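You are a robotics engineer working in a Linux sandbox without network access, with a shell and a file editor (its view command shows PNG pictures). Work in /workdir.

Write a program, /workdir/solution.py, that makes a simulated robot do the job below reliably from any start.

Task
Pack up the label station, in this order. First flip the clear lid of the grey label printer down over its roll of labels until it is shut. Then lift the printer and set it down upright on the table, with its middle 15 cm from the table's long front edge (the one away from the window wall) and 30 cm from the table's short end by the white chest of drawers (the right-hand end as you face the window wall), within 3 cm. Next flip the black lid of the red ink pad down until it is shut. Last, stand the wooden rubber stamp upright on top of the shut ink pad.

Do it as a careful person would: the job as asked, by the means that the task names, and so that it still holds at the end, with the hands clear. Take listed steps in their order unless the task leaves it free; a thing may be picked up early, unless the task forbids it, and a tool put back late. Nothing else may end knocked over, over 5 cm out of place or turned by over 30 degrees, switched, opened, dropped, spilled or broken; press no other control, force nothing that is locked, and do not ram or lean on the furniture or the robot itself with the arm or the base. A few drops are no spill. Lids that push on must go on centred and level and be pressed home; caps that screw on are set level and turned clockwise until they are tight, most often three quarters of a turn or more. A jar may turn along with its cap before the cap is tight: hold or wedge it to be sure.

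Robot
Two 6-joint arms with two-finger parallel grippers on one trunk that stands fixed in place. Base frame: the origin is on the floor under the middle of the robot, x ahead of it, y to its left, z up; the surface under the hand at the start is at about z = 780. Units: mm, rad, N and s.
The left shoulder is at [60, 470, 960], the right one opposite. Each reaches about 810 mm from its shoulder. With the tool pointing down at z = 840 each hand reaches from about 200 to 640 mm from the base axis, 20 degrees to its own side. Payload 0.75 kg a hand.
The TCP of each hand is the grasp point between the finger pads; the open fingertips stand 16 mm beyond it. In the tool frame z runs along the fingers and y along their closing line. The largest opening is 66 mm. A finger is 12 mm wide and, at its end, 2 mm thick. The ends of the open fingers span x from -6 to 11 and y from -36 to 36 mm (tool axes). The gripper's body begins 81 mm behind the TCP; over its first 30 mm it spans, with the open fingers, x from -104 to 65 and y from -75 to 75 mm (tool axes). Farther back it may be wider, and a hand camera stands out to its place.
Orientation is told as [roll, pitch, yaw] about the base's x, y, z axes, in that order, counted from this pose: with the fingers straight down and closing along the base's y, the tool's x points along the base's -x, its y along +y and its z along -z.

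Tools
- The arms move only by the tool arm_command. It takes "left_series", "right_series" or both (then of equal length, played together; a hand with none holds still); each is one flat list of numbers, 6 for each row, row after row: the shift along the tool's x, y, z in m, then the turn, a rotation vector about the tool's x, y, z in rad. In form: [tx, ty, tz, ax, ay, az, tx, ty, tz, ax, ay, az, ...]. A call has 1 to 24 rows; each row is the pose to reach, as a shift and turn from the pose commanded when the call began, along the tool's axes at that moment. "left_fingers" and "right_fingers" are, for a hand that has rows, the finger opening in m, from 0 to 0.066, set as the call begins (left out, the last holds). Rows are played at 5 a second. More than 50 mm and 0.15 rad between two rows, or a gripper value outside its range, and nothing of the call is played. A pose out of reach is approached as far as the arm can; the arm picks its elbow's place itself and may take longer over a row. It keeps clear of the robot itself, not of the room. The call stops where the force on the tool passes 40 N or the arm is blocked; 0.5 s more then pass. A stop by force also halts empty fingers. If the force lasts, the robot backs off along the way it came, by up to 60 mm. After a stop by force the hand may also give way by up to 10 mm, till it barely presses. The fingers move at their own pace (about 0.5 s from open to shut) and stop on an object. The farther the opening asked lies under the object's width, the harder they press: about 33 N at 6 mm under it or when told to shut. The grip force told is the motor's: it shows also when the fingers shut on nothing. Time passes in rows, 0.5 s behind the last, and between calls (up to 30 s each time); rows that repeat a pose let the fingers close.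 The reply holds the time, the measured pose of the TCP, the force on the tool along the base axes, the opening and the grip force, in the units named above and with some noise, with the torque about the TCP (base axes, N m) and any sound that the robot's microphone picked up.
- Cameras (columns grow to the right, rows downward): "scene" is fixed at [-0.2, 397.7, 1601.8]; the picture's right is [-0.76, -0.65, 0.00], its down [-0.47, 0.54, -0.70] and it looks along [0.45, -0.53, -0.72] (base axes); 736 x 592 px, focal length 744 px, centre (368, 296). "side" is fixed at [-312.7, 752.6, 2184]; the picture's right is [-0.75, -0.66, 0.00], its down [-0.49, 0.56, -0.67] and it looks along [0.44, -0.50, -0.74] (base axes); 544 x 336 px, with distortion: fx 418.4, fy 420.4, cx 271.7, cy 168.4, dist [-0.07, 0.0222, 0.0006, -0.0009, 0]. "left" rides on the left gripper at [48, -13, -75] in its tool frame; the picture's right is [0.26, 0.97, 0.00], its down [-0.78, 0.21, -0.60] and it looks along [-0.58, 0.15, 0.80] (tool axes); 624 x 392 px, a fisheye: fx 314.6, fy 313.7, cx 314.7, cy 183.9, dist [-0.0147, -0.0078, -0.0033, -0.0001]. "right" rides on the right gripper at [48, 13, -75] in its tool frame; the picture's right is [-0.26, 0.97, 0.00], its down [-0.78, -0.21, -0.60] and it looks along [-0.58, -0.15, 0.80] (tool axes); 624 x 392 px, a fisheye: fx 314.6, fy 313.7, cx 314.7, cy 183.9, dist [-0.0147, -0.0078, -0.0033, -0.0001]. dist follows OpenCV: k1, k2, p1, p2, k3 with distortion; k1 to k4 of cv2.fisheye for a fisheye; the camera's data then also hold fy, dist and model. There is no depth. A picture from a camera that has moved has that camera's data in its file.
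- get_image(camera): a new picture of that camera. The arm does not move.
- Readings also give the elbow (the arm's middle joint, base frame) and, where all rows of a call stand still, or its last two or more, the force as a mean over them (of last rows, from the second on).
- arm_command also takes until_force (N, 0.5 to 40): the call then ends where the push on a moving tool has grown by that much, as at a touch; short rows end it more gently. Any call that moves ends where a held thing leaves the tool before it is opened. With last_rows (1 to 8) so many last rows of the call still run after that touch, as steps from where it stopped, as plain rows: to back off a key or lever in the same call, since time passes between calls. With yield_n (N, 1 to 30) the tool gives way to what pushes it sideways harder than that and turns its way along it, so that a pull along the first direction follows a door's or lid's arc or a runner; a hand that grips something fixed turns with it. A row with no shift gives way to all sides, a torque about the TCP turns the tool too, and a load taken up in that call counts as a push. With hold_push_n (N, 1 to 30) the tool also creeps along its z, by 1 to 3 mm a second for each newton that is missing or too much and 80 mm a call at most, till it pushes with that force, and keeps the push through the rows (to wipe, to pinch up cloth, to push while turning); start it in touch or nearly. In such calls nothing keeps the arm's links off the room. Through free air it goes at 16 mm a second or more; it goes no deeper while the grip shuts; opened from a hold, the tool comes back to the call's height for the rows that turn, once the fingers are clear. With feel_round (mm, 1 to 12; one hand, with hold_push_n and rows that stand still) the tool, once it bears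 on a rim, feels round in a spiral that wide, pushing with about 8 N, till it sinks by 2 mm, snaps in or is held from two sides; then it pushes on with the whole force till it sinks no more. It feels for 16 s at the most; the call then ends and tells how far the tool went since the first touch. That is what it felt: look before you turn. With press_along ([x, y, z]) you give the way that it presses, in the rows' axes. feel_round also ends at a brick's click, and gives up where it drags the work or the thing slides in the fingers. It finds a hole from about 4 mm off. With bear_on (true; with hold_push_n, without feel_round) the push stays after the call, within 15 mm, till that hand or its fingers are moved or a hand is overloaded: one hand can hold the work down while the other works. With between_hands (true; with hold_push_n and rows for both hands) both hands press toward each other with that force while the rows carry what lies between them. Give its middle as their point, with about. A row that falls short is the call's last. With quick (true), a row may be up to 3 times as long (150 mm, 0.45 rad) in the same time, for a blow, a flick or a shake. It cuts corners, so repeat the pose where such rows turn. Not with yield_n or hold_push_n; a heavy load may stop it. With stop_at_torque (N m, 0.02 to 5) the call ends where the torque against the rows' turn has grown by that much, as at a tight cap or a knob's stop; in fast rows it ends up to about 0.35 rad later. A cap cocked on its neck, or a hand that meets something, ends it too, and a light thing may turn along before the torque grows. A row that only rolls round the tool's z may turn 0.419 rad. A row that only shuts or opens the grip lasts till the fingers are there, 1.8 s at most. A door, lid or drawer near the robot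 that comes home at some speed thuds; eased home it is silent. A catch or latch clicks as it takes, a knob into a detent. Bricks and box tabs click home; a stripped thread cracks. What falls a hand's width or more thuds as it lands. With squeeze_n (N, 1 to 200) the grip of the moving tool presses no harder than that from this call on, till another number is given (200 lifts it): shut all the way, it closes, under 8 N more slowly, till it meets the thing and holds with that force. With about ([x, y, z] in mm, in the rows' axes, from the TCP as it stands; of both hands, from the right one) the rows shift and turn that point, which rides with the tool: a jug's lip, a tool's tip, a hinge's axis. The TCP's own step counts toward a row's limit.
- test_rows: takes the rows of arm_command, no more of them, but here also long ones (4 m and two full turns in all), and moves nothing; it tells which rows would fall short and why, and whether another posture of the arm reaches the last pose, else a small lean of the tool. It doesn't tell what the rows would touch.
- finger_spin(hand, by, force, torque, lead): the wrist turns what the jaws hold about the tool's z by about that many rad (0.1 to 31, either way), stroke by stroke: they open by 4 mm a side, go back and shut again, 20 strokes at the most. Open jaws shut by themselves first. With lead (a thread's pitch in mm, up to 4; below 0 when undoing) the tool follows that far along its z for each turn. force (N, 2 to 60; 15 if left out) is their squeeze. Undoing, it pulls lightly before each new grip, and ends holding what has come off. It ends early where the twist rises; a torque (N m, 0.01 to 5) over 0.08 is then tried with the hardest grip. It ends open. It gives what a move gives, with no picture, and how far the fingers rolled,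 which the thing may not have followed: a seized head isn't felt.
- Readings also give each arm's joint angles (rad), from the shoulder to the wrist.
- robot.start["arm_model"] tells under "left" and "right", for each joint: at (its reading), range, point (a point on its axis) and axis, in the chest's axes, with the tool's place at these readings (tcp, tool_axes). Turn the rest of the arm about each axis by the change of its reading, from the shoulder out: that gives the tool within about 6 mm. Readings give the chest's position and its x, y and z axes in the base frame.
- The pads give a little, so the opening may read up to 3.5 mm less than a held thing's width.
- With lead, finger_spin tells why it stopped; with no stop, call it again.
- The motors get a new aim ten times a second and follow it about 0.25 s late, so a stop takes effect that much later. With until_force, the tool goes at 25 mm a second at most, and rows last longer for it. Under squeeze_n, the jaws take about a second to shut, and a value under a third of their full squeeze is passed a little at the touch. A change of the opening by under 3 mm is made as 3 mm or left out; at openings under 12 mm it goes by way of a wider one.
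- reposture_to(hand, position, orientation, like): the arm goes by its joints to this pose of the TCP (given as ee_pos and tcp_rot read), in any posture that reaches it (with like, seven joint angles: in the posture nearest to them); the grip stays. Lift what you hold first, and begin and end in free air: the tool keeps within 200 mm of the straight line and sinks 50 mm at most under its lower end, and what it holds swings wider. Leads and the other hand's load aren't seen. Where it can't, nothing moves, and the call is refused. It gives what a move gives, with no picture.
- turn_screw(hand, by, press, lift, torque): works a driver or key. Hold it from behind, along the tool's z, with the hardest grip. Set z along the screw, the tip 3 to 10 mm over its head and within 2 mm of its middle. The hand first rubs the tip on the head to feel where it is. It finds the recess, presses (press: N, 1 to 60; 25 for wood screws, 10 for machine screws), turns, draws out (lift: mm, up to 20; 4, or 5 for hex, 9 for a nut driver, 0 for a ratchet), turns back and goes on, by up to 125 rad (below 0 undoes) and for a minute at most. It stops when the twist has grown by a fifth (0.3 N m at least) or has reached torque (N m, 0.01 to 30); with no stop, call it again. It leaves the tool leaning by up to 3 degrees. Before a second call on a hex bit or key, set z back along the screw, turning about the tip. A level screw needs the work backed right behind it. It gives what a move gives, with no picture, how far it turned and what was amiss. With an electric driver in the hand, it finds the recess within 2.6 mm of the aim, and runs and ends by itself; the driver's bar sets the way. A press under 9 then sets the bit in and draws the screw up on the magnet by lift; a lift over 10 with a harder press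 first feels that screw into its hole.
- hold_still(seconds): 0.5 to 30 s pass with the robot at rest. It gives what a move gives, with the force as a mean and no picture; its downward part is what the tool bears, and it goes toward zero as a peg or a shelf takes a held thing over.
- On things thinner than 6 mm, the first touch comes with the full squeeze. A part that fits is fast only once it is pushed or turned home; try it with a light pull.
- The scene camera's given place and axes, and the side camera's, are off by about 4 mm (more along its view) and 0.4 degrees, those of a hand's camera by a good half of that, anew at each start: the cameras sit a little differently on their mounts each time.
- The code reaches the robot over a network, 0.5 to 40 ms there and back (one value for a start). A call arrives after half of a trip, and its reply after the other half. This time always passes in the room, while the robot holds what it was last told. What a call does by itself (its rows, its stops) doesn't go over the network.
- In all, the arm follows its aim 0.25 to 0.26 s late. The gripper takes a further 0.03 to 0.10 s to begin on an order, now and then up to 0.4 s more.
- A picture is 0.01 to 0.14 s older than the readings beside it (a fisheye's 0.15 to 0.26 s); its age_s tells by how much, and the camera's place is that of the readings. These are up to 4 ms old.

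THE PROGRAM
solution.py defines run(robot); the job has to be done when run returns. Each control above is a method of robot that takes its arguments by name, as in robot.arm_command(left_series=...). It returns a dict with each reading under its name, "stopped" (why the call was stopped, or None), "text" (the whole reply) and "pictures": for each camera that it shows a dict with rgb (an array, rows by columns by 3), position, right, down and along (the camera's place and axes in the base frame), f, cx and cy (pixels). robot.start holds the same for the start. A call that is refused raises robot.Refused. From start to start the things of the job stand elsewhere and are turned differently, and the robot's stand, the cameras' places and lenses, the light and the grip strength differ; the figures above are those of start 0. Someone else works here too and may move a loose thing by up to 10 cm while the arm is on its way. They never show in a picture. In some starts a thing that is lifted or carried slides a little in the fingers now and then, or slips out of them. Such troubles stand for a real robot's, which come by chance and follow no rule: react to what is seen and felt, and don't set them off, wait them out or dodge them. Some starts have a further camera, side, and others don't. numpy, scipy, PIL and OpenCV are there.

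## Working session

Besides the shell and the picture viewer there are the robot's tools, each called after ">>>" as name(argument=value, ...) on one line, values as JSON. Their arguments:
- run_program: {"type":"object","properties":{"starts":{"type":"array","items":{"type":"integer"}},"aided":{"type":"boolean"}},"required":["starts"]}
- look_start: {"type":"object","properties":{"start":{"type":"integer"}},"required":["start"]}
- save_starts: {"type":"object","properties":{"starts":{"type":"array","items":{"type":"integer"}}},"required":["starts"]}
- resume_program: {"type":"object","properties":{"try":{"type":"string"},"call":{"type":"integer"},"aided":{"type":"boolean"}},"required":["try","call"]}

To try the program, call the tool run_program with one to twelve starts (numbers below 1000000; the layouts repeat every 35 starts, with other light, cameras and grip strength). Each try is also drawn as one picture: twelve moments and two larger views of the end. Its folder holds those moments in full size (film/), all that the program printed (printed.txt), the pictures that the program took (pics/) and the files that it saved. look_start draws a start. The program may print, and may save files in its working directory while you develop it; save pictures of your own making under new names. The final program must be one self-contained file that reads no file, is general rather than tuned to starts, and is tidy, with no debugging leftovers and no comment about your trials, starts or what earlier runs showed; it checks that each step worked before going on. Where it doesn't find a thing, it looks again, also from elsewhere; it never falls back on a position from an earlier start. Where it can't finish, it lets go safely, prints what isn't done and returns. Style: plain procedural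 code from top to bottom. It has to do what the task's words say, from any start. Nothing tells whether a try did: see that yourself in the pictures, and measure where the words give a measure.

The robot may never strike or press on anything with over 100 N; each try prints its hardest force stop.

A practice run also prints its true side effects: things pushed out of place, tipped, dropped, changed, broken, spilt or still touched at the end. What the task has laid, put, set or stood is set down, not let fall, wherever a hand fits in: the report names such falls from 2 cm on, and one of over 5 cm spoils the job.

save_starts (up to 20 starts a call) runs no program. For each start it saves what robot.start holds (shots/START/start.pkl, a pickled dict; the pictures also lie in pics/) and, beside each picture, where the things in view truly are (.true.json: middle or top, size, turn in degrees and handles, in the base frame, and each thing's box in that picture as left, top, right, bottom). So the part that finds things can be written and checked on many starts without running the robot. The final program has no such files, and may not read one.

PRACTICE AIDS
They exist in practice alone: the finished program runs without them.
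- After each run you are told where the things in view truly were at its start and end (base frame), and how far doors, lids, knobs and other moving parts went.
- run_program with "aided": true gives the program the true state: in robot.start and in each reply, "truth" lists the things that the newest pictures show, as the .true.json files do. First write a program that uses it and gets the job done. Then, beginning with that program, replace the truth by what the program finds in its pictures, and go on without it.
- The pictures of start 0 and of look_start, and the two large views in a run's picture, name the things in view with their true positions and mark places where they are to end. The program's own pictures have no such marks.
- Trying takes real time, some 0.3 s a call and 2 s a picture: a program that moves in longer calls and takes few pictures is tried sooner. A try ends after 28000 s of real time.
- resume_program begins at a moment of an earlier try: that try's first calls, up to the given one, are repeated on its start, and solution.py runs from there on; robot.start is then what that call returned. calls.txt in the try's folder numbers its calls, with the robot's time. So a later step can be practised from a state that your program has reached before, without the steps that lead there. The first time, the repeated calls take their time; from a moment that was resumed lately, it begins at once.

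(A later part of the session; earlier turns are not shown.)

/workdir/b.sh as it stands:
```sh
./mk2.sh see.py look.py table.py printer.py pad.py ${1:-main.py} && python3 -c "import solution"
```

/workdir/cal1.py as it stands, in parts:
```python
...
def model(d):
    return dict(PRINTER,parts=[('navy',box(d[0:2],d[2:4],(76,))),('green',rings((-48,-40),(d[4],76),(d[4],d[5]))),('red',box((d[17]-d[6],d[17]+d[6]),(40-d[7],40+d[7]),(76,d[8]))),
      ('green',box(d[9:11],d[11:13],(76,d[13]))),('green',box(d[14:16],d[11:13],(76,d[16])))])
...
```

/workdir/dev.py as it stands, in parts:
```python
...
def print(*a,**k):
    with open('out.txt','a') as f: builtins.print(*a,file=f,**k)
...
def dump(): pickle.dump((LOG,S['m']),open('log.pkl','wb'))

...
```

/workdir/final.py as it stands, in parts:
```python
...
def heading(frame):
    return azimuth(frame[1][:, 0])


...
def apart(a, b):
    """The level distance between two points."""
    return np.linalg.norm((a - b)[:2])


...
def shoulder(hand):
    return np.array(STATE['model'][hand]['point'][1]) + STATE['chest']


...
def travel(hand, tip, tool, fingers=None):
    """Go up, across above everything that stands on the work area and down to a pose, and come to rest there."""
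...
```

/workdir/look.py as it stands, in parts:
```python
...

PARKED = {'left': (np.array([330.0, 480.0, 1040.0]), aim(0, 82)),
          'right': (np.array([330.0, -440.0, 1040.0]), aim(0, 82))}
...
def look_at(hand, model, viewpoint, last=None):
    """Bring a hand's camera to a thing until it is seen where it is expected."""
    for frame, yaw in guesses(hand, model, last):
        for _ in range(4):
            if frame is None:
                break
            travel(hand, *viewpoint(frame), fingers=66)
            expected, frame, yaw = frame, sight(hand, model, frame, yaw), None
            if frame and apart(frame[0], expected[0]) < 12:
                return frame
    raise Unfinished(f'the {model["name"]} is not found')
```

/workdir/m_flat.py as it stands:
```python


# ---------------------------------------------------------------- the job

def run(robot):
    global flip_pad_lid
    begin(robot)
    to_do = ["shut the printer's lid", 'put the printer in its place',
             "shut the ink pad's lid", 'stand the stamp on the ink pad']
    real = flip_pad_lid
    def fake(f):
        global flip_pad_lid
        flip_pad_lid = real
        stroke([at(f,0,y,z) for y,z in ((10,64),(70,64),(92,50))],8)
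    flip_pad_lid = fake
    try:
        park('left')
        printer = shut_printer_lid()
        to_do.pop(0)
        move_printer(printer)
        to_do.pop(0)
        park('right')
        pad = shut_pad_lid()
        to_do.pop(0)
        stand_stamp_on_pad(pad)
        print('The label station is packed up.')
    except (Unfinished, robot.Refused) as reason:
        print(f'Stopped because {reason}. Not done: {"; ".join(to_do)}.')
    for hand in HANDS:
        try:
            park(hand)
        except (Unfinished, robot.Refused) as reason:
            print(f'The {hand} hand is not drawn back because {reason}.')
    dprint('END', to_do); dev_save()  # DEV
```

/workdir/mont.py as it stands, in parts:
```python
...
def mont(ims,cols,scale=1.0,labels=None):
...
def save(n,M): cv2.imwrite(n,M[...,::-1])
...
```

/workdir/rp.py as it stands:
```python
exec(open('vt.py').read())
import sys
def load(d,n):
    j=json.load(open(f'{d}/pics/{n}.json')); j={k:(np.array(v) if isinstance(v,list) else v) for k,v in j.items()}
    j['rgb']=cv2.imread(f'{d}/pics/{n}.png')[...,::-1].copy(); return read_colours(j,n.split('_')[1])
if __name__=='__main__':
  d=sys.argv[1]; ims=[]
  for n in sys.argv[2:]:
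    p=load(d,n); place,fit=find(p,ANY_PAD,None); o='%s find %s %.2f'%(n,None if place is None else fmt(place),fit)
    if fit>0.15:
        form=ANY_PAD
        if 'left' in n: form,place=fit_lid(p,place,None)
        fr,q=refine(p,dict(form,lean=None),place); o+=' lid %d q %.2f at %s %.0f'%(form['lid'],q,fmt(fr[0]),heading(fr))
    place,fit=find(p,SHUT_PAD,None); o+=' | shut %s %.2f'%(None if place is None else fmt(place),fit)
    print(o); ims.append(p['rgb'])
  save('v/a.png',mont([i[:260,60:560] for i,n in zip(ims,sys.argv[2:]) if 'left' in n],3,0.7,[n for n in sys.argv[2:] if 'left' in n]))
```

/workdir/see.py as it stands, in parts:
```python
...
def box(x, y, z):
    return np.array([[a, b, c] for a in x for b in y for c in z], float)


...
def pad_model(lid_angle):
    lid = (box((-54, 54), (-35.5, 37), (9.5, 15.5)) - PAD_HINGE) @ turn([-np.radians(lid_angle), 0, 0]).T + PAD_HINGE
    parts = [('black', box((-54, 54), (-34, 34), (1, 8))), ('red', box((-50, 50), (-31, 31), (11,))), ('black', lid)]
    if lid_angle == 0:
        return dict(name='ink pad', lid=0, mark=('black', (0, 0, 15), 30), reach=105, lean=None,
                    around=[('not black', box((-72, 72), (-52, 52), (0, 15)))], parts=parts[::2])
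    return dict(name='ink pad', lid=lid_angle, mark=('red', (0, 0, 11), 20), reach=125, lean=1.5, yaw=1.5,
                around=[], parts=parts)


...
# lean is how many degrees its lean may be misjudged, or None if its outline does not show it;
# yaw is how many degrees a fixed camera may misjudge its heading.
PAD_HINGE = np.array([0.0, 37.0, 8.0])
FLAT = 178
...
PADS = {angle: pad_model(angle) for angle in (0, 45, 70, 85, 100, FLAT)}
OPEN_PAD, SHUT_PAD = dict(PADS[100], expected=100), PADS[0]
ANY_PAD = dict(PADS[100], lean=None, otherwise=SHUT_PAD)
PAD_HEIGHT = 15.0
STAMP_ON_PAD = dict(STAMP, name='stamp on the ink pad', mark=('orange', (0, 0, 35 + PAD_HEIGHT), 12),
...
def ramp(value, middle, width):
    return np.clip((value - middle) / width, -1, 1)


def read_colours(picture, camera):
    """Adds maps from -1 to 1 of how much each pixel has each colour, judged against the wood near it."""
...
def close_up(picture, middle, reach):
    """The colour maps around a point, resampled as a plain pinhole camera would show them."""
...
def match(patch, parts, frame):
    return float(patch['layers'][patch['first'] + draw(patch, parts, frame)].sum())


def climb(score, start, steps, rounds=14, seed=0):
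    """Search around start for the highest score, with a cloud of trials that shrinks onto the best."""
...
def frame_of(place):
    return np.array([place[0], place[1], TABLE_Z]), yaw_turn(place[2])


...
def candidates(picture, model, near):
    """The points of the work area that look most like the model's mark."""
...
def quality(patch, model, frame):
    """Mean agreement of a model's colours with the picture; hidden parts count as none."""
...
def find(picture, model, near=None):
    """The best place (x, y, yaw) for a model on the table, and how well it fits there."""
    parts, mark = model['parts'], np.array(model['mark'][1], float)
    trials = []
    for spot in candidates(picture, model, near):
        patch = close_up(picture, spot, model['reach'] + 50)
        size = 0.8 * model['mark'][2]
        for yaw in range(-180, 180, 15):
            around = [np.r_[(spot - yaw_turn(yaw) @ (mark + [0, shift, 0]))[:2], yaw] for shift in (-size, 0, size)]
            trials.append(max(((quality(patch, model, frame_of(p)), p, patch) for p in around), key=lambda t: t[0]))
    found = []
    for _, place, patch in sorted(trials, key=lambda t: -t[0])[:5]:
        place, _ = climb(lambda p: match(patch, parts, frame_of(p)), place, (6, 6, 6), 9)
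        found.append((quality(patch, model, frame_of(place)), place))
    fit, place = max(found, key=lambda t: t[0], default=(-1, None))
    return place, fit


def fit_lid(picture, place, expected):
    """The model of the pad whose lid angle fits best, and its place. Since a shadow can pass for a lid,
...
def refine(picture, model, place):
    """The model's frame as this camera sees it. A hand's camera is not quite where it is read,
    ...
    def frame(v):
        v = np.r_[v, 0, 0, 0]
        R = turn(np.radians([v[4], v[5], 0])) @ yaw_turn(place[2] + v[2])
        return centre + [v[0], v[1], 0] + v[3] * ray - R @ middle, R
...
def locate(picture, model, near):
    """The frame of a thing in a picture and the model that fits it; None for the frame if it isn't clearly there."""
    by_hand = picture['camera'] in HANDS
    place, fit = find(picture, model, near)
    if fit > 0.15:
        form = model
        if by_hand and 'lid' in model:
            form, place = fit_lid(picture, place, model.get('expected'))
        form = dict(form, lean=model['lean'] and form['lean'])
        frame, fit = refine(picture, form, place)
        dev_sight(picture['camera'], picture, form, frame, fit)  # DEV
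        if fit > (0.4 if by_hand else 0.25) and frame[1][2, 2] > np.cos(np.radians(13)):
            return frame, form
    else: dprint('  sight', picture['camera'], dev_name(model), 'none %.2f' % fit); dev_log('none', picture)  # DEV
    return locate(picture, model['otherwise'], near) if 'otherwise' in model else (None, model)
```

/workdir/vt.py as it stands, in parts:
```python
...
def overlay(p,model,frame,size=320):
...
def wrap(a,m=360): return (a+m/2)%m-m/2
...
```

```bash
cd /workdir && python3 - <<'E'
import json,glob,numpy as np
for f in sorted(glob.glob('runs/098_start5092/pics/*left.json')):
    j=json.load(open(f)); print(f.split('/')[-1],np.round(j['position']),np.round(j['along'],2))
E
python3 - <<'E'
exec(open('/workdir/rp.py').read().split("if __name__")[0])
d='runs/098_start5092'
p=load(d,'080_left'); fr,m=locate(p,OPEN_PAD,None); print(fr[0],heading(fr))
p=load(d,'148_left'); 
print(candidates(p,SHUT_PAD,fr)); print(find(p,SHUT_PAD,fr)); 
f2,m=locate(p,ANY_PAD,fr); print(f2, m['lid'])
E
```

```text
000_left.json [ 276.  133. 1135.] [ 0.57  0.16 -0.8 ]
077_left.json [ 302.  176. 1022.] [ 0.56 -0.4  -0.73]
080_left.json [ 310.  164. 1022.] [ 0.57 -0.37 -0.73]
090_left.json [ 311.  162. 1020.] [ 0.57 -0.36 -0.74]
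092_left.json [ 307.   89. 1022.] [ 0.53 -0.42 -0.73]
095_left.json [ 310.  395. 1003.] [ 0.67  0.01 -0.74]
097_left.json [ 320.  377. 1003.] [ 0.68 -0.02 -0.74]
148_left.json [ 310.  161. 1019.] [ 0.57 -0.37 -0.74]
151_left.json [547. 106. 950.] [ 0.9  -0.44  0.  ]
154_left.json [ 160.  430. 1016.] [ 0.68  0.01 -0.74]
160_left.json [ 222. -155.  948.] [ 0.43 -0.9   0.  ]
167_left.json [ 310.  176. 1019.] [ 0.58 -0.36 -0.73]
173_left.json [ 238. -153.  948.] [ 0.45 -0.89  0.01]
176_left.json [ 166.  425. 1107.] [ 0.68 -0.02 -0.74]
178_left.json [ 314.  380. 1108.] [ 0.68 -0.02 -0.74]
181_left.json [ 322.  166. 1021.] [ 0.58 -0.35 -0.73]
183_left.json [ 203.  314. 1106.] [ 0.6  -0.32 -0.73]
185_left.json [ 321.  167. 1020.] [ 0.58 -0.36 -0.73]
194_left.json [ 319.  166. 1021.] [ 0.58 -0.35 -0.74]
197_left.json [ 310.  394. 1005.] [ 0.68  0.01 -0.74]
199_left.json [ 323.  378. 1005.] [ 0.68 -0.03 -0.74]
210_left.json [365. 122. 950.] [ 0.55 -0.3  -0.78]
219_left.json [ 321.  169. 1022.] [ 0.58 -0.36 -0.73]Traceback (most recent call last):
  File "<stdin>", line 3, in <module>
  File "<string>", line 259, in locate
  File "<string>", line 37, in dev_sight
  File "<string>", line 30, in dev_log
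  File "<string>", line 177, in opening
KeyError: 'reading'
```

```bash
cd /workdir && cat >> vt.py <<'E'
def dev_sight(*a): pass
def dev_log(*a): pass
def dprint(*a): pass
E
python3 - <<'E'
exec(open('/workdir/rp.py').read().split("if __name__")[0])
d='runs/098_start5092'
p=load(d,'080_left'); fr,m=locate(p,OPEN_PAD,None); print(fr[0],heading(fr))
for n in ('090_left','092_left'):
    p=load(d,n); f2,m=locate(p,ANY_PAD,None); print(f2[0],heading(f2),m['lid'])
p=load(d,'148_left'); 
print(candidates(p,SHUT_PAD,fr)); print(find(p,SHUT_PAD,fr)); 
f2,m=locate(p,ANY_PAD,fr); print(f2, m['lid'])
E
```

```text
[396.8  96.  776.8] -36.347122843484335
[386.8  14.1 780. ] -24.986157278163233 178
[385.9  12.9 780. ] -24.658968087187233 178
[[461.  90. 795.]]
(array([497.9, 102.4, 142.1]), 0.07294209490297165)
None 0
```

```bash
cd /workdir && cat > q2.py <<'E'
exec(open('/workdir/rp.py').read().split("if __name__")[0])
cases=[('runs/098_start5090',n) for n in '118_left 120_left 121_scene 123_left 124_side 126_left 132_left 135_left'.split()]+[('runs/098_start5092',n) for n in '148_left 152_scene 155_side 165_scene 167_left 168_side 181_left 183_left 185_left 194_left 195_scene 197_left'.split()]
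for d,n in cases:
    p=load(d,n); o=d[-4:]+' '+n
    for a in (100,85,70,45):
        place,fit=find(p,PADS[a],None)
        o+=' | %d: %s %.2f'%(a,None if place is None else fmt(place),fit)
        if a==70 and fit>0.1:
            form=PADS[70]
            if 'left' in n: form,place=fit_lid(p,place,None)
            fr,q=refine(p,dict(form,lean=None),place); o+=' (lid %d q %.2f yaw %.0f)'%(form['lid'],q,heading(fr))
    print(o)
E
python3 q2.py
```

```text
5090 118_left | 100:  354  121   21 0.48 | 85:  351  136   17 0.46 | 70:  348  149   12 0.12 (lid 100 q 0.47 yaw 21) | 45:  360  105 -161 -0.01
5090 120_left | 100:  353  120   21 0.35 | 85:  348  136   17 0.23 | 70:  343  152   16 0.01 | 45:  355  114 -160 0.16
5090 121_scene | 100:  343  142   20 0.70 | 85:  343  143   18 0.80 | 70:  344  145   18 0.76 (lid 70 q 0.77 yaw 17) | 45:  344  144   18 0.73
5090 123_left | 100:  354  120   19 0.30 | 85:  349  136   16 0.20 | 70:  355  113 -164 -0.11 | 45:  356  113 -160 0.11
5090 124_side | 100: None -1.00 | 85: None -1.00 | 70: None -1.00 | 45: None -1.00
5090 126_left | 100:  354  119   18 0.32 | 85:  349  136   15 0.23 | 70:  358  148    3 -0.13 | 45:  357  112 -161 0.08
5090 132_left | 100:  354  119   19 0.29 | 85:  349  136   16 0.20 | 70:  356  111 -164 -0.12 | 45:  357  113 -159 0.11
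5090 135_left | 100:  354  120   19 0.36 | 85:  349  136   16 0.30 | 70:  353  146    5 -0.03 | 45:  357  111 -160 0.04
5092 148_left | 100:  406  101  105 -0.07 | 85:  397   94  -42 0.14 | 70:  404  101  -41 0.41 (lid 70 q 0.44 yaw -40) | 45:  417  113  -56 0.08
5092 152_scene | 100:  394  106  -45 0.21 | 85:  392   99  -28 0.28 | 70:  398  107  -39 0.52 (lid 70 q 0.54 yaw -40) | 45:  400  115  -33 0.23
5092 155_side | 100:  411  109  -41 0.21 | 85:  412  109  -41 0.31 | 70:  412  109  -41 0.50 (lid 70 q 0.52 yaw -42) | 45:  417  115  -37 0.47
5092 165_scene | 100:  389   93  -27 0.24 | 85:  393   99  -28 0.34 | 70:  398  108  -40 0.62 (lid 70 q 0.64 yaw -40) | 45:  400  115  -34 0.31
5092 167_left | 100:  395   91  -40 -0.03 | 85:  396   94  -44 0.26 | 70:  405  102  -40 0.47 (lid 70 q 0.49 yaw -40) | 45:  417  115  -53 0.15
5092 168_side | 100:  412  109  -41 0.18 | 85:  412  109  -41 0.28 | 70:  411  109  -41 0.46 (lid 70 q 0.47 yaw -42) | 45:  417  116  -40 0.45
5092 181_left | 100:  394   90  -40 -0.00 | 85:  395   92  -44 0.28 | 70:  405  102  -40 0.48 (lid 70 q 0.49 yaw -40) | 45:  420  119  -47 0.17
5092 183_left | 100:  397  100  -53 0.22 | 85:  402  106  -52 0.38 | 70:  410  112  -40 0.65 (lid 70 q 0.67 yaw -41) | 45:  419  118  -50 0.35
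5092 185_left | 100:  394   89  -41 0.00 | 85:  396   92  -44 0.28 | 70:  405  102  -40 0.49 (lid 70 q 0.50 yaw -40) | 45:  420  117  -48 0.17
5092 194_left | 100: None -1.00 | 85: None -1.00 | 70: None -1.00 | 45: None -1.00
5092 195_scene | 100:  220  -95   64 0.16 | 85:  222  -98   62 0.12 | 70:  233 -146  -64 0.11 (lid 70 q 0.50 yaw -75) | 45:  228 -122  -52 0.34
5092 197_left | 100: None -1.00 | 85: None -1.00 | 70: None -1.00 | 45: None -1.00
```

```bash
cd /workdir && ls runs/098_start5092 runs/098_start5092/film; sed -n 76,96p runs/098_start5092/calls.txt | cut -c1-200; cat runs/098_start5092/printed.txt | head; ls runs/098_start5090/film;  sed -n 49,66p runs/098_start5090/calls.txt | cut -c1-200
```

```text
runs/098_start5092:
calls.txt
film
film.png
pics
printed.txt
solution.py

runs/098_start5092/film:
00_0s.png
01_21s.png
02_42s.png
03_70s.png
04_93s.png
05_106s.png
06_135s.png
07_161s.png
08_203s.png
09_232s.png
10_281s.png
11_324s.png
76 128.0 s arm_command
77 128.1 s get_image
78 129.9 s arm_command
79 130.0 s get_image
80 135.0 s arm_command
81 136.2 s arm_command
82 137.1 s arm_command
83 138.0 s arm_command
84 139.2 s arm_command
85 140.3 s arm_command
86 141.4 s arm_command
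87 142.6 s arm_command
88 144.1 s arm_command
89 145.0 s arm_command
90 145.9 s arm_command
91 146.9 s arm_command
92 149.0 s arm_command
93 149.9 s arm_command
94 151.1 s arm_command
95 152.8 s arm_command
96 156.3 s arm_command
The label station is packed up.
00_0s.png
01_20s.png
02_42s.png
03_63s.png
04_79s.png
05_95s.png
06_107s.png
07_131s.png
08_160s.png
09_180s.png
10_216s.png
11_250s.png
49 91.3 s arm_command
50 91.3 s get_image
51 94.0 s arm_command
52 94.1 s get_image
53 95.1 s get_image
54 98.1 s arm_command
55 98.1 s get_image
56 101.7 s arm_command
57 102.8 s arm_command
58 103.8 s arm_command
59 104.9 s arm_command
60 106.1 s arm_command
61 107.2 s arm_command
62 108.4 s arm_command
63 109.9 s arm_command
64 110.9 s arm_command
65 111.8 s arm_command
66 112.8 s arm_command
```

```bash
cd /workdir && grep -l 'lid 178' runs/0[6-9]*/out.txt | tr '\n' ' '; echo; for f in runs/097*/out.txt; do if grep -q 'lid 178' $f; then echo $f; grep -n -E 'pad  |down|pushed|>>' $f | cut -c1-170 | sed -n 1,40p | grep -A12 -m1 'pad  '; fi; done
```

```text
runs/069_start5011/out.txt runs/075_start2/out.txt runs/076_start2/out.txt runs/077_start5016/out.txt runs/078_start5016/out.txt runs/079_start5016/out.txt runs/080_start5016/out.txt runs/081_start5016/out.txt runs/082_start5016/out.txt runs/083_start5016/out.txt runs/084_start5016/out.txt runs/085_start5016/out.txt runs/086_start5040/out.txt runs/086_start5041/out.txt runs/086_start5042/out.txt runs/086_start5044/out.txt runs/086_start5047/out.txt runs/086_start5049/out.txt runs/087_start5042/out.txt runs/087_start5043/out.txt runs/087_start5046/out.txt runs/087_start5047/out.txt runs/087_start5053/out.txt runs/087_start5063/out.txt runs/087_start5065/out.txt runs/088_start5042/out.txt runs/088_start5043/out.txt runs/088_start5047/out.txt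 runs/088_start5053/out.txt runs/088_start5063/out.txt runs/088_start5065/out.txt runs/089_start5051/out.txt runs/089_start5056/out.txt runs/090_start5051/out.txt runs/091_start5051/out.txt runs/092_start5051/out.txt runs/093_start5056/out.txt runs/094_start5051/out.txt runs/095_start5051/out.txt runs/096_start5051/out.txt runs/097_start5074/out.txt 
runs/097_start5074/out.txt
36:  t103 scene pad     q0.91 at  369  127  780 yaw -149 lean 0.0 lid 100
38:  t107 left  pad     q0.93 at  368  134  769 yaw -149 lean 1.9 lid 100 zero  0.0  0.0  0.0  0.0  0.0  0.0
40:down   t113 tip  423   55  844 d537 e  0  -1   2 F  3  -3   6 lag  2  -9 -10 w0.0 g16 
41:pushed t119 tip  369  148  814 d430 e  0   0  -2 F 12 -13  -5 lag  1  29 -10 w0.0 g16 
43:  t122 left  pad     q0.59 at  310   78  780 yaw -138 lean 0.0 lid 178 zero -0.0 -0.5 -0.4 -1.0 -1.1 -0.0
46:  t125 left  pad     q0.92 at  309   75  780 yaw -138 lean 0.0 lid 178 zero -0.0 -0.5 -0.4 -1.0 -1.1 -0.0
52:  >> ['stopped in row 10 (left hand): the force on the tool passed its limit at 40 N (the readings are from after the stop); the commanded pose is now the measured one
53:  >> ['stopped in row 8 (left hand): the force on the tool passed its limit at 40 N (the readings are from after the stop); the commanded pose is now the measured one'
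66:  t233 left  pad     q0.94 at  351  142  780 yaw -138 lean 0.0 lid 178 zero  0.0 -0.6 -0.5 -0.5 -0.7 -0.1
69:  t235 left  pad     q0.92 at  351  143  780 yaw -139 lean 0.0 lid 178 zero  0.0 -0.6 -0.5 -0.5 -0.7 -0.1
86:  t341 left  pad     q0.87 at  367  146  780 yaw -148 lean 0.0 lid 85 zero  0.0 -0.6 -0.5 -0.1 -0.4 -0.2
89:  t343 left  pad     q0.84 at  368  145  780 yaw -148 lean 0.0 lid 85 zero  0.0 -0.6 -0.5 -0.1 -0.4 -0.2
91:down   t349 tip  413   71  845 d532 e  1  -1   3 F  3  -3   7 lag -1 -18   5 w0.0 g16 
```

```bash
cd /workdir && cat > q3.py <<'E'
import pickle,glob,numpy as np
out=[]
for f in sorted(glob.glob('runs/*/log.pkl')):
    try: L=pickle.load(open(f,'rb'))
    except Exception: continue
    for l in L:
        if not isinstance(l,dict) or l.get('hand')!='left': continue
        T=l.get('truth') or {}
        if l['tag'].startswith(('ink pad','none')) and 'ink pad lid' in T and 'ink pad' in T and 'now' in T['ink pad lid']:
            out.append((f.split('/')[1],l['tag'],round(T['ink pad lid']['now']),l))
import collections
print(collections.Counter((o[2]//10*10) for o in out))
print([(o[0],o[1][:4],o[2]) for o in out if 10<o[2]<97 or 105<o[2]<170])
pickle.dump([dict(o[3],run=o[0]) for o in out],open('padlooks.pkl','wb'))
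E
python3 q3.py; ls -la padlooks.pkl; df -h . | tail -1
```

```text
Counter({170: 169, 0: 94, 100: 84, 60: 13, 50: 8, 90: 4, 80: 4, 70: 2})
[('086_start5040', 'ink ', 96), ('086_start5040', 'ink ', 96), ('086_start5041', 'none', 67), ('086_start5041', 'ink ', 67), ('086_start5044', 'ink ', 84), ('086_start5047', 'ink ', 79), ('086_start5047', 'ink ', 79), ('087_start5043', 'none', 68), ('087_start5043', 'ink ', 68), ('087_start5043', 'ink ', 68), ('087_start5043', 'none', 68), ('087_start5043', 'ink ', 68), ('087_start5043', 'ink ', 68), ('087_start5043', 'none', 68), ('087_start5043', 'none', 68), ('087_start5043', 'ink ', 68), ('087_start5043', 'none', 68), ('087_start5043', 'ink ', 68), ('087_start5047', 'ink ', 85), ('087_start5063', 'ink ', 92), ('087_start5063', 'ink ', 92), ('088_start5042', 'none', 54), ('088_start5042', 'ink ', 54), ('088_start5042', 'ink ', 54), ('088_start5043', 'ink ', 57), ('088_start5043', 'none', 53), ('088_start5043', 'ink ', 53), ('088_start5043', 'none', 53), ('088_start5043', 'ink ', 53), ('088_start5047', 'ink ', 82), ('088_start5053', 'ink ', 107), ('088_start5053', 'ink ', 107), ('088_start5063', 'ink ', 85), ('089_start5048', 'ink ', 109), ('089_start5048', 'ink ', 109)]
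-rw-r--r-- 1 agent agent 255849800 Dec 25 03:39 padlooks.pkl
/dev/vda        252G  6.9G   75G   9% /
```

```bash
cd /workdir && cat > q4.py <<'E'
exec(open('/workdir/rp.py').read().split("if __name__")[0])
import sys
from multiprocessing import Pool
L=pickle.load(open('padlooks.pkl','rb'))
ang=lambda l:l['truth']['ink pad lid']['now']
S=[l for l in L if 10<ang(l)<97 or 105<ang(l)<170]
S+= [l for l in L if ang(l)>170][::12]+[l for l in L if ang(l)<10][::8]
C=[(l['run'][:3]+l['run'][9:],l['pic'],l['truth']['ink pad']['centre'],l['truth']['ink pad']['yaw'],ang(l)) for l in S]
def raw(d,n):
    j=json.load(open(f'{d}/pics/{n}.json')); j={k:(np.array(v) if isinstance(v,list) else v) for k,v in j.items()}
    j['rgb']=cv2.imread(f'{d}/pics/{n}.png')[...,::-1].copy(); return j
C+=[('5090'+n[:3],raw('runs/098_start5090',n),[343,143,787],18,89) for n in '118_left 120_left 123_left 126_left 132_left 135_left'.split()]
C+=[('5092'+n[:3],raw('runs/098_start5092',n),[400,108,787],-40,70) for n in '148_left 167_left 181_left 183_left 185_left'.split()]
C+=[('F%d'%l['start'],l['pic'],tr0(l['start']%35)['ink pad']['centre'],tr0(l['start']%35)['ink pad']['yaw'],100) for l in pickle.load(open('firstpad.pkl','rb'))[::3]]
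pickle.dump(C,open('padcases.pkl','wb')); print(len(C))
E
python3 q4.py
cat > q5.py <<'E'
exec(open('/workdir/vt.py').read())
import sys
from multiprocessing import Pool
cv2.setNumThreads(1)
C=pickle.load(open('padcases.pkl','rb'))
Q=[]
def dev_sight(c,p,form,frame,fit): Q.append(fit)
def one(c):
    name,pic,centre,yaw,lid=c
    p=read_colours(pic,'left'); Q.clear()
    if p is None: return name,lid,None,None,None,None,[]
    near=frame_of([centre[0],centre[1],yaw])
    fr,m=locate(p,OPEN_PAD if name[0]=='F' else ANY_PAD,near)
    if fr is None: return name,lid,None,None,None,None,list(Q)
    e=near[1].T@(fr[0]-near[0])
    return name,lid,m['lid'],e[:2],wrap(heading(fr)-yaw,360 if m['lid'] else 180),np.degrees(np.arccos(min(1,fr[1][2,2]))),list(Q)
if __name__=='__main__':
    R=Pool(2).map(one,C); pickle.dump(R,open(sys.argv[1],'wb'))
E
cat > q6.py <<'E'
import pickle,sys
Rs=[pickle.load(open(f,'rb')) for f in sys.argv[1:]]
for rows in zip(*Rs):
    o='%-8s %3.0f'%rows[0][:2]
    for n,l,m,e,y,lean,Q in rows:
        o+=' | '+('%-27s'%('none '+' '.join('%.2f'%q for q in Q)) if m is None else '%3d %4.0f %4.0f y%4.0f l%.0f q%.2f'%(m,*e,y,lean,Q[-1]))
    print(o)
E
time python3 q5.py v0.pkl
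```

```text
101
real	0m44.958s
user	1m27.730s
sys	0m0.885s
```

```bash
cd /workdir && python3 - <<'E'
s=open('see.py').read()
s=s.replace("""OPEN_PAD, SHUT_PAD = dict(PADS[100], expected=100), PADS[0]
ANY_PAD = dict(PADS[100], lean=None, otherwise=SHUT_PAD)
""","""SHUT_PAD = dict(PADS[0], least=0.5)
LEANING_PAD = dict(PADS[70], lean=None, least=0.25)
OPEN_PAD = dict(PADS[100], expected=100, otherwise=LEANING_PAD)
ANY_PAD = dict(PADS[100], lean=None, least=0.25, otherwise=dict(LEANING_PAD, otherwise=SHUT_PAD))
""")
s=s.replace("if fit > (0.4 if by_hand else 0.25) and","if fit > model.get('least', 0.4 if by_hand else 0.25) and")
open('see.py','w').write(s)
E
python3 q5.py v1.pkl; cp see.py /tmp/see_v1.py
python3 - <<'E'
s=open('/workdir/see.py').read()
s=s.replace("('red', box((-50, 50), (-31, 31), (11,))), ('black', lid)]","('red', box((-50, 50), (-31, 31), (11,))), ('dark' if 0 < lid_angle < FLAT else 'black', lid)]")
s=s.replace("        'navy':","        'dark': np.minimum.reduce([ramp(black, -0.4, 0.4), ramp(warmer - redder, -0.48, 0.08), -red]),\n        'navy':")
open('/workdir/see.py','w').write(s)
E
python3 q5.py v2.pkl; python3 q6.py v0.pkl v1.pkl v2.pkl
```

```text
0865040   96 | 100    6   -3 y   1 l0 q0.86 | 100    6   -3 y   1 l0 q0.86 | 100    6   -3 y   1 l0 q0.85
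0865040   96 | 100    5   -2 y   1 l0 q0.89 | 100    5   -2 y   1 l0 q0.89 | 100    5   -2 y   1 l0 q0.88
0865041   67 |  70    5   -3 y  -0 l0 q0.64 |  70    5   -3 y   0 l0 q0.64 |  70    5   -2 y   1 l0 q0.60
0865041   67 |  70    5   -3 y  -0 l0 q0.64 |  70    5   -3 y   0 l0 q0.64 |  70    5   -2 y   1 l0 q0.60
0865044   84 |  85   -1   -0 y   3 l0 q0.69 |  85   -1   -0 y   3 l0 q0.69 |  85   -1    0 y   2 l0 q0.79
0865047   79 |  85    3  -20 y   0 l0 q0.62 |  85    3  -20 y   0 l0 q0.62 |  85    3  -20 y  -0 l0 q0.56
0865047   79 |  85    3  -20 y  -0 l0 q0.63 |  85    3  -20 y  -0 l0 q0.63 |  70    4   -9 y   2 l0 q0.65
0875043   68 | none 0.33                   |  70   -8  -14 y  -3 l0 q0.54 |  70   -8  -14 y  -3 l0 q0.70
0875043   68 | none 0.33                   |  70   -8  -14 y  -3 l0 q0.54 |  70   -8  -14 y  -3 l0 q0.70
0875043   68 |  70   -9  -14 y  -3 l0 q0.63 |  70   -9  -14 y  -3 l0 q0.63 |  70   -9  -14 y  -4 l0 q0.73
0875043   68 | none 0.13                   |  70   -8  -15 y  -4 l0 q0.51 |  70   -7  -14 y  -3 l0 q0.68
0875043   68 | none 0.13                   |  70   -8  -15 y  -4 l0 q0.51 |  70   -7  -14 y  -3 l0 q0.68
0875043   68 |  70   -9  -14 y  -4 l0 q0.66 |  70   -9  -14 y  -4 l0 q0.66 |  70   -9  -14 y  -3 l0 q0.74
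0875043   68 | none                        |  70   -7  -15 y  -4 l0 q0.50 |  70   -7  -14 y  -3 l0 q0.67
0875043   68 | none                        |  70   -7  -15 y  -4 l0 q0.50 |  70   -7  -14 y  -3 l0 q0.67
0875043   68 |  70   -8  -14 y  -3 l0 q0.65 |  70   -8  -14 y  -3 l0 q0.65 |  70   -9  -14 y  -3 l0 q0.72
0875043   68 |  70   -7  -14 y  -3 l0 q0.50 |  70   -7  -15 y  -4 l0 q0.51 |  70   -7  -14 y  -3 l0 q0.68
0875043   68 |  70   -7  -14 y  -3 l0 q0.50 |  70   -7  -15 y  -4 l0 q0.51 |  70   -7  -14 y  -3 l0 q0.68
0875047   85 |  85   -1   -8 y   1 l0 q0.74 |  85   -1   -8 y   1 l0 q0.74 |  70   -1    5 y   4 l0 q0.60
0875063   92 |  85   -9   35 y   5 l0 q0.92 |  85   -9   35 y   5 l0 q0.92 |  85   -9   35 y   5 l0 q0.87
0875063   92 |  85   -8   37 y   6 l0 q0.91 |  85   -8   37 y   6 l0 q0.91 |  85   -9   35 y   5 l0 q0.87
0885042   54 |  45   -4   14 y   2 l0 q0.55 |  45   -4   14 y   3 l0 q0.56 |  45   -4   14 y   6 l0 q0.58
0885042   54 |  45   -4   14 y   2 l0 q0.55 |  45   -4   14 y   3 l0 q0.56 |  45   -4   14 y   6 l0 q0.58
0885042   54 |  45   -2   13 y   4 l0 q0.66 |  45   -2   13 y   4 l0 q0.66 |  45   -2   13 y   3 l0 q0.62
0885043   57 |  70   -3  -20 y   2 l0 q0.49 |  70   -3  -20 y   2 l0 q0.49 |  70   -3  -19 y   2 l0 q0.45
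0885043   53 |  45   -3   -7 y  -0 l0 q0.78 |  45   -3   -7 y  -1 l0 q0.78 |  45   -3   -6 y  -0 l0 q0.79
0885043   53 |  45   -3   -7 y  -0 l0 q0.78 |  45   -3   -7 y  -1 l0 q0.78 |  45   -3   -6 y  -0 l0 q0.79
0885043   53 |  45   -3   -6 y  -1 l0 q0.75 |  45   -3   -6 y  -1 l0 q0.76 |  45   -3   -6 y  -1 l0 q0.74
0885043   53 |  45   -3   -6 y  -1 l0 q0.75 |  45   -3   -6 y  -1 l0 q0.76 |  45   -3   -6 y  -1 l0 q0.74
0885047   82 |  85    0  -13 y  -0 l0 q0.71 |  85    0  -13 y  -0 l0 q0.71 |  70    1   -1 y   1 l0 q0.65
0885053  107 | 100  -10    3 y   1 l0 q0.95 | 100  -10    3 y   1 l0 q0.95 | 100  -10    4 y   1 l0 q0.91
0885053  107 | 100  -10    3 y   0 l0 q0.93 | 100  -10    3 y   0 l0 q0.93 | 100  -10    3 y   0 l0 q0.91
0885063   85 |  85   -2    9 y   4 l0 q0.86 |  85   -2    9 y   4 l0 q0.86 |  85   -3    8 y   3 l0 q0.83
0895048  109 | 100   -8   -0 y   1 l0 q0.79 | 100   -8   -0 y   1 l0 q0.79 | 100   -8   -0 y   1 l0 q0.78
0895048  109 | 100   -9    0 y   1 l0 q0.94 | 100   -9    0 y   1 l0 q0.94 | 100   -9    0 y   1 l0 q0.92
0553530  178 | 178   -6   -5 y   1 l0 q0.75 | 178   -6   -5 y   1 l0 q0.75 | 178   -6   -5 y   1 l0 q0.75
0560     178 | 178   10  -10 y  -0 l0 q0.92 | 178   10  -10 y  -0 l0 q0.92 | 178   10  -10 y  -0 l0 q0.92
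0562     178 | 178   -2   -2 y  -0 l0 q0.94 | 178   -2   -2 y  -0 l0 q0.94 | 178   -2   -2 y  -0 l0 q0.94
0572     178 | 178    6  -12 y   3 l0 q0.91 | 178    6  -12 y   3 l0 q0.91 | 178    6  -12 y   3 l0 q0.91
0865042  178 | 178    0    0 y   2 l0 q0.94 | 178    0    0 y   2 l0 q0.94 | 178    0    0 y   2 l0 q0.94
0865042  178 | 178   22  -10 y   4 l0 q0.87 | 178   22  -10 y   4 l0 q0.87 | 178   21  -11 y   5 l0 q0.87
0865049  178 | 178   13    3 y   2 l0 q0.73 | 178   13    3 y   2 l0 q0.73 | 178   13    3 y   1 l0 q0.73
0875043  178 | 178   -5  -11 y  -4 l0 q0.93 | 178   -5  -11 y  -4 l0 q0.93 | 178   -4  -11 y  -4 l0 q0.93
0875046  178 | 178    0   -4 y   4 l0 q0.87 | 178    0   -4 y   4 l0 q0.87 | 178    0   -4 y   4 l0 q0.87
0875053  178 | 178  -21    5 y   5 l0 q0.93 | 178  -21    5 y   5 l0 q0.93 | 178  -21    5 y   5 l0 q0.93
0875065  178 | 178  -15   26 y   5 l0 q0.82 | 178  -15   26 y   5 l0 q0.82 | 178  -15   26 y   5 l0 q0.82
0885047  178 | 178    8    1 y  -4 l0 q0.63 | 178    8    1 y  -4 l0 q0.63 | 178    8    1 y  -4 l0 q0.63
0885065  178 | 178  -10   -0 y   5 l0 q0.92 | 178  -10   -0 y   5 l0 q0.92 | 178  -10   -0 y   5 l0 q0.92
0895051  178 | 178    3    4 y   1 l0 q0.91 | 178    3    4 y   1 l0 q0.91 | 178    3    4 y   1 l0 q0.90
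0895056  178 | 178    8    0 y   2 l0 q0.93 | 178    8    0 y   2 l0 q0.93 | 178    8    0 y   2 l0 q0.93
0392      -0 |   0    2   -6 y  -1 l0 q0.82 |   0    2   -6 y  -1 l0 q0.82 |   0    2   -6 y  -1 l0 q0.82
04075     -0 |   0    6    3 y  -2 l0 q0.81 |   0    6    3 y  -2 l0 q0.81 |  45    0    2 y  -5 l0 q0.73
04099     -0 |   0   -8   -4 y  -0 l0 q0.78 |   0   -8   -4 y  -0 l0 q0.78 |   0   -8   -4 y  -0 l0 q0.78
0451011   -0 |   0  -14   -3 y  -1 l0 q0.82 |   0  -14   -3 y  -1 l0 q0.82 |   0  -14   -3 y  -1 l0 q0.82
0451017   -0 |   0    2   -2 y   1 l0 q0.82 |   0    2   -2 y   1 l0 q0.82 |   0    2   -2 y   1 l0 q0.82
0451021   -0 |   0  -12   -8 y  -0 l0 q0.67 |   0  -12   -8 y  -0 l0 q0.67 |   0  -12   -8 y  -0 l0 q0.67
0865041   -0 |   0    4    3 y  -1 l0 q0.87 |   0    4    3 y  -1 l0 q0.87 |  45   -2    2 y  -1 l0 q0.75
0875042   -0 |   0   -0   34 y   3 l0 q0.92 |   0   -0   34 y   3 l0 q0.92 |   0   -0   34 y   3 l0 q0.92
0875047   -0 |   0   -1   -5 y  -0 l0 q0.88 |   0   -1   -5 y  -0 l0 q0.88 |  45   -0   -4 y  -0 l0 q0.83
0885043   -0 |   0   -6   -7 y  -0 l0 q0.93 |   0   -6   -7 y  -0 l0 q0.93 |   0   -6   -7 y  -0 l0 q0.93
0885063   -0 |   0   -2    9 y   4 l0 q0.89 |   0   -2    9 y   4 l0 q0.89 |   0   -2    9 y   4 l0 q0.89
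0895065   -0 |   0   -5   12 y  -0 l0 q0.77 |   0   -5   12 y  -0 l0 q0.77 |   0   -5   12 y  -0 l0 q0.77
5090118   89 | 100    4  -25 y   2 l0 q0.47 | 100    4  -25 y   2 l0 q0.47 | 100    4  -24 y   4 l0 q0.62
5090120   89 | none 0.36 0.03              | 100    2  -26 y   1 l0 q0.36 | 100    2  -25 y   3 l0 q0.43
5090123   89 | none 0.30                   | 100    3  -26 y  -0 l0 q0.30 | 100    3  -24 y   3 l0 q0.47
5090126   89 | none 0.32 0.02              | 100    3  -26 y   1 l0 q0.32 | 100    3  -24 y   3 l0 q0.52
5090132   89 | none 0.30                   | 100    3  -27 y  -0 l0 q0.30 | 100    3  -25 y   3 l0 q0.48
5090135   89 | none 0.37 0.07              | 100    3  -26 y   0 l0 q0.37 | 100    3  -24 y   3 l0 q0.57
5092148   70 | none                        |  70    7   -2 y  -0 l0 q0.44 |  70    7   -1 y   0 l0 q0.54
5092167   70 | none                        |  70    7   -1 y  -0 l0 q0.49 |  70    7   -1 y   0 l0 q0.63
5092181   70 |  70    7   -3 y  -1 l0 q0.48 |  70    7   -2 y   0 l0 q0.49 |  70    7   -1 y   1 l0 q0.63
5092183   70 |  70    5   10 y  -0 l0 q0.67 |  70    5   10 y  -0 l0 q0.67 |  70    4   10 y   1 l0 q0.68
5092185   70 |  70    7   -3 y  -1 l0 q0.49 |  70    7   -2 y   0 l0 q0.50 |  70    8   -2 y   0 l0 q0.63
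F2003    100 | 100   -5   -5 y  -3 l1 q0.94 | 100   -5   -5 y  -3 l1 q0.94 | 100   -5   -5 y  -3 l1 q0.92
F2007    100 | 100   -5   -2 y  -4 l2 q0.60 | 100   -5   -2 y  -4 l2 q0.60 | 100   -4    0 y  -4 l1 q0.60
F2010    100 | 100   -2   -9 y   3 l2 q0.77 | 100   -2   -9 y   3 l2 q0.77 | 100   -2  -10 y   2 l3 q0.71
F2014    100 | 100   -8   11 y  -2 l5 q0.90 | 100   -8   11 y  -2 l5 q0.90 | 100   -8   10 y  -2 l3 q0.88
F3516    100 | 100   -5    7 y   0 l3 q0.96 | 100   -5    7 y   0 l3 q0.96 | 100   -5    7 y   0 l3 q0.93
F3522    100 | 100   -3   -4 y  -5 l0 q0.83 | 100   -3   -4 y  -5 l0 q0.83 | 100   -3   -3 y  -5 l0 q0.80
F3528    100 | 100    6   -6 y  -1 l2 q0.67 | 100    6   -6 y  -1 l2 q0.67 | 100    6   -6 y  -1 l3 q0.61
F3532    100 | 100    9   -1 y  -2 l2 q0.89 | 100    9   -1 y  -2 l2 q0.89 | 100    9   -0 y  -3 l2 q0.87
F4005    100 | 100    0  -10 y   2 l2 q0.82 | 100    0  -10 y   2 l2 q0.82 | 100   -0  -10 y   2 l2 q0.82
F4029    100 | 100   -6   -5 y   1 l1 q0.76 | 100   -6   -5 y   1 l1 q0.76 | 100   -6   -5 y   2 l2 q0.78
F4051    100 | 100   -9   -0 y  -0 l2 q0.88 | 100   -9   -0 y  -0 l2 q0.88 | 100   -8   -1 y  -0 l2 q0.88
F4073    100 | 100   -5   -4 y  -1 l1 q0.89 | 100   -5   -4 y  -1 l1 q0.89 | 100   -5   -4 y  -1 l1 q0.87
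F5003    100 | 100    8    1 y  -0 l3 q0.83 | 100    8    1 y  -0 l3 q0.83 | 100    7   -0 y  -0 l1 q0.81
F5006    100 | 100    5    3 y  -0 l1 q0.54 | 100    5    3 y  -0 l1 q0.54 | 100    5    3 y  -0 l1 q0.53
F5009    100 | 100   -7   -5 y   1 l1 q0.81 | 100   -7   -5 y   1 l1 q0.81 | 100   -7   -6 y   1 l2 q0.80
F5012    100 | 100    9   -2 y  -3 l2 q0.85 | 100    9   -2 y  -3 l2 q0.85 | 100    9   -1 y  -3 l2 q0.81
F5015    100 | 100   -5   -5 y  -5 l3 q0.83 | 100   -5   -5 y  -5 l3 q0.83 | 100   -5   -4 y  -5 l4 q0.82
F5018    100 | 100   -6   -3 y  -1 l2 q0.92 | 100   -6   -3 y  -1 l2 q0.92 | 100   -6   -3 y  -1 l1 q0.87
F5021    100 | 100   -5    7 y   0 l2 q0.94 | 100   -5    7 y   0 l2 q0.94 | 100   -5    7 y   0 l2 q0.92
F5042    100 | 100    3  -13 y   4 l3 q0.83 | 100    3  -13 y   4 l3 q0.83 | 100    3  -13 y   3 l3 q0.82
F5049    100 | 100    1    6 y   0 l1 q0.86 | 100    1    6 y   0 l1 q0.86 | 100    0    6 y  -0 l1 q0.84
F5047    100 | 100    8   -0 y  -4 l0 q0.64 | 100    8   -0 y  -4 l0 q0.64 | 100    8   -0 y  -4 l0 q0.61
F5065    100 | 100   -7  -11 y  -2 l4 q0.92 | 100   -7  -11 y  -2 l4 q0.92 | 100   -6  -11 y  -2 l3 q0.90
F5056    100 | 100   -6    7 y   0 l4 q0.86 | 100   -6    7 y   0 l4 q0.86 | 100   -6    7 y   1 l4 q0.85
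F5071    100 | 100    5  -23 y  -2 l5 q0.88 | 100    5  -23 y  -2 l5 q0.88 | 100    5  -23 y  -1 l4 q0.89
F5074    100 | 100   -9   -6 y   0 l2 q0.93 | 100   -9   -6 y   0 l2 q0.93 | 100   -9   -6 y   0 l2 q0.91
F5077    100 | 100    8  -11 y   3 l3 q0.93 | 100    8  -11 y   3 l3 q0.93 | 100    8  -11 y   3 l4 q0.91
F5080    100 | 100   -7   -3 y   4 l2 q0.54 | 100   -7   -3 y   4 l2 q0.54 | 100   -7    0 y   4 l2 q0.61
```

```bash
cd /workdir && cp /tmp/see_v1.py see.py && cat > q7.py <<'E'
exec(open('/workdir/vt.py').read())
C=pickle.load(open('padcases.pkl','rb'))
ims=[];lab=[]
seen=set()
for name,pic,centre,yaw,lid in C:
    if name in('5090123','0865047','0885043','0875043','0885047','5090118') and name not in seen:
        seen.add(name)
        p=read_colours(pic,'left'); near=frame_of([centre[0],centre[1],yaw])
        fr,m=locate(p,ANY_PAD,near); ims.append(overlay(p,m,fr,300)); lab.append('%s %d/%d'%(name,m['lid'],lid))
        if name=='5090123':
            for a in (85,70):
                pl,_=climb(lambda q: match(close_up(p,near[0],150),PADS[a]['parts'],frame_of(q)),[349,136,16],(3,3,3),3)
                fr,q=refine(p,dict(PADS[a],lean=None),pl); ims.append(overlay(p,PADS[a],fr,300)); lab.append('%d %.2f'%(a,q)); print(a,fr[0],q)
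save('v/a.png',mont(ims,4,1,lab))
E
python3 q7.py
```

```text
85 [349.7 136.3 780. ] 0.20548008338503554
70 [348.6 150.  780. ] -0.05727587686830538
```

View /workdir/v/a.png

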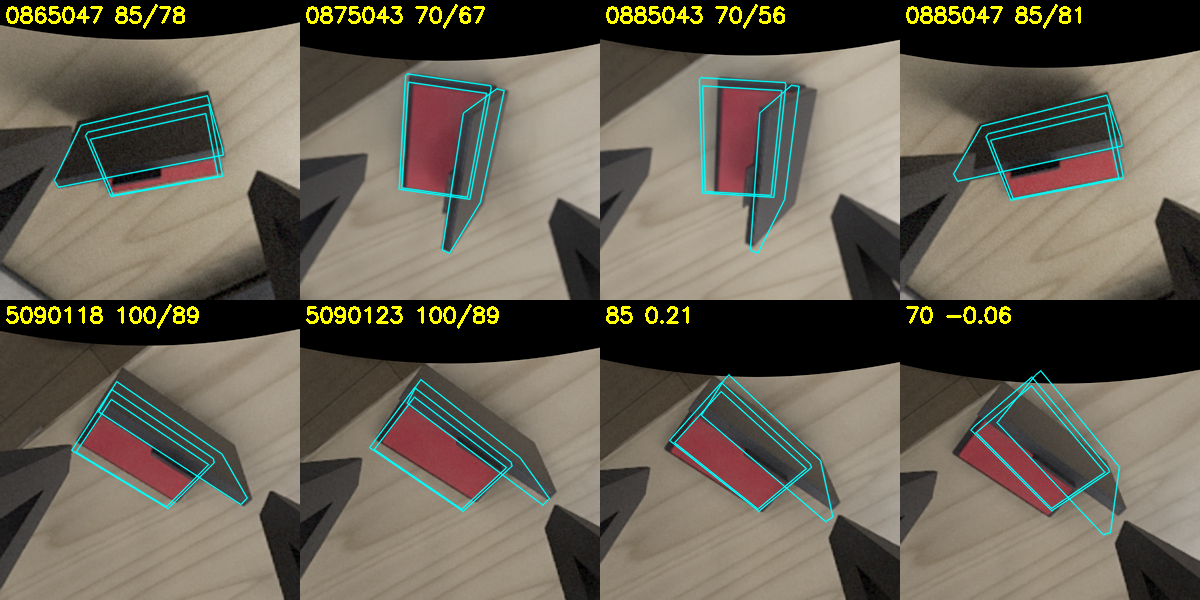

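```bash
cd /workdir && python3 - <<'E'
s=open('see.py').read()
s=s.replace("""SHUT_PAD = dict(PADS[0], least=0.5)
""","""SHUT_PAD = PADS[0]
""")
s=s.replace("""    for _, place, patch in sorted(trials, key=lambda t: -t[0])[:5]:
        place, _ = climb(lambda p: match(patch, parts, frame_of(p)), place, (6, 6, 6), 9)
        found.append((quality(patch, model, frame_of(place)), place))
""","""    for _, trial, patch in sorted(trials, key=lambda t: -t[0])[:5]:
        place, _ = climb(lambda p: match(patch, parts, frame_of(p)), trial, (6, 6, 6), 9)
        if apart(place, trial) < 50:
            found.append((quality(patch, model, frame_of(place)), place))
""")
s=s.replace("""# yaw is how many degrees a fixed camera may misjudge its heading.
""","""# yaw is how many degrees a fixed camera may misjudge its heading;
# least is the fit that will do for a lid whose face can mirror the table; otherwise is the model to try next.
""")
open('see.py','w').write(s)
s=open('look.py').read()
s=s.replace("""            if frame is None:
                break
            travel(hand, *viewpoint""","""            if frame is None or apart(frame[0], shoulder(hand)) > REACH:
                break
            travel(hand, *viewpoint""")
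s=s.replace("PARKED = {","REACH = 720.0\nPARKED = {",1)
open('look.py','w').write(s)
E
cat > q8.py <<'E'
exec(open('/workdir/vt.py').read())
import sys,re
from multiprocessing import Pool
cv2.setNumThreads(1)
Q=[]
def dev_sight(c,p,form,frame,fit): Q.append((form['lid'],round(fit,2)))
def one(f):
    out=[]
    try: L=pickle.load(open(f,'rb'))
    except Exception: return out
    for l in L:
        if isinstance(l,dict) and l.get('hand')=='left' and l['tag']=='ink pad black':
            p=read_colours(l['pic'],'left')
            pl,fit=find(p,SHUT_PAD,None)
            if pl is None or pl[0]>620:
                out.append((f,None)); continue
            Q.clear(); fr,m=locate(p,ANY_PAD,frame_of(pl))
            out.append((f.split('/')[1],m['lid'] if fr else None,fr and round(apart(fr[0],pl)),list(Q)))
    return out
if __name__=='__main__':
    R=sum(Pool(2).map(one,sorted(glob.glob('runs/*/log.pkl'))),[])
    print(len(R),sum(r[1]==0 for r in R)); print([r for r in R if r[1]!=0 or r[2]>6])
E
time python3 q8.py
```

```text
129 129
[]
real	1m14.018s
user	2m9.409s
sys	0m3.223s
```

```bash
cd /workdir && python3 q5.py v3.pkl && python3 - <<'E'
import pickle,numpy as np
a,b=[pickle.load(open(f'/workdir/v{k}.pkl','rb')) for k in (1,3)]
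print([(x[0],x[2],y[2]) for x,y in zip(a,b) if x[2]!=y[2] or np.linalg.norm(x[3]-y[3])>2])
E
./b.sh m_flat.py && cat oo.sh
```

```text
[]
#!/bin/bash
# oo.sh [run] [grep pattern]
n=$(ls -d runs/* | tail -1 | sed 's/runs.//; s/_.*//'); [ -n "$1" ] && [ "$1" != - ] && n=$(printf %03d $1)
for d in runs/${n}_*; do echo $d; grep -v "ik short" $d/out.txt | grep -E "${2:-.}" | cut -c1-${3:-170}; done
```

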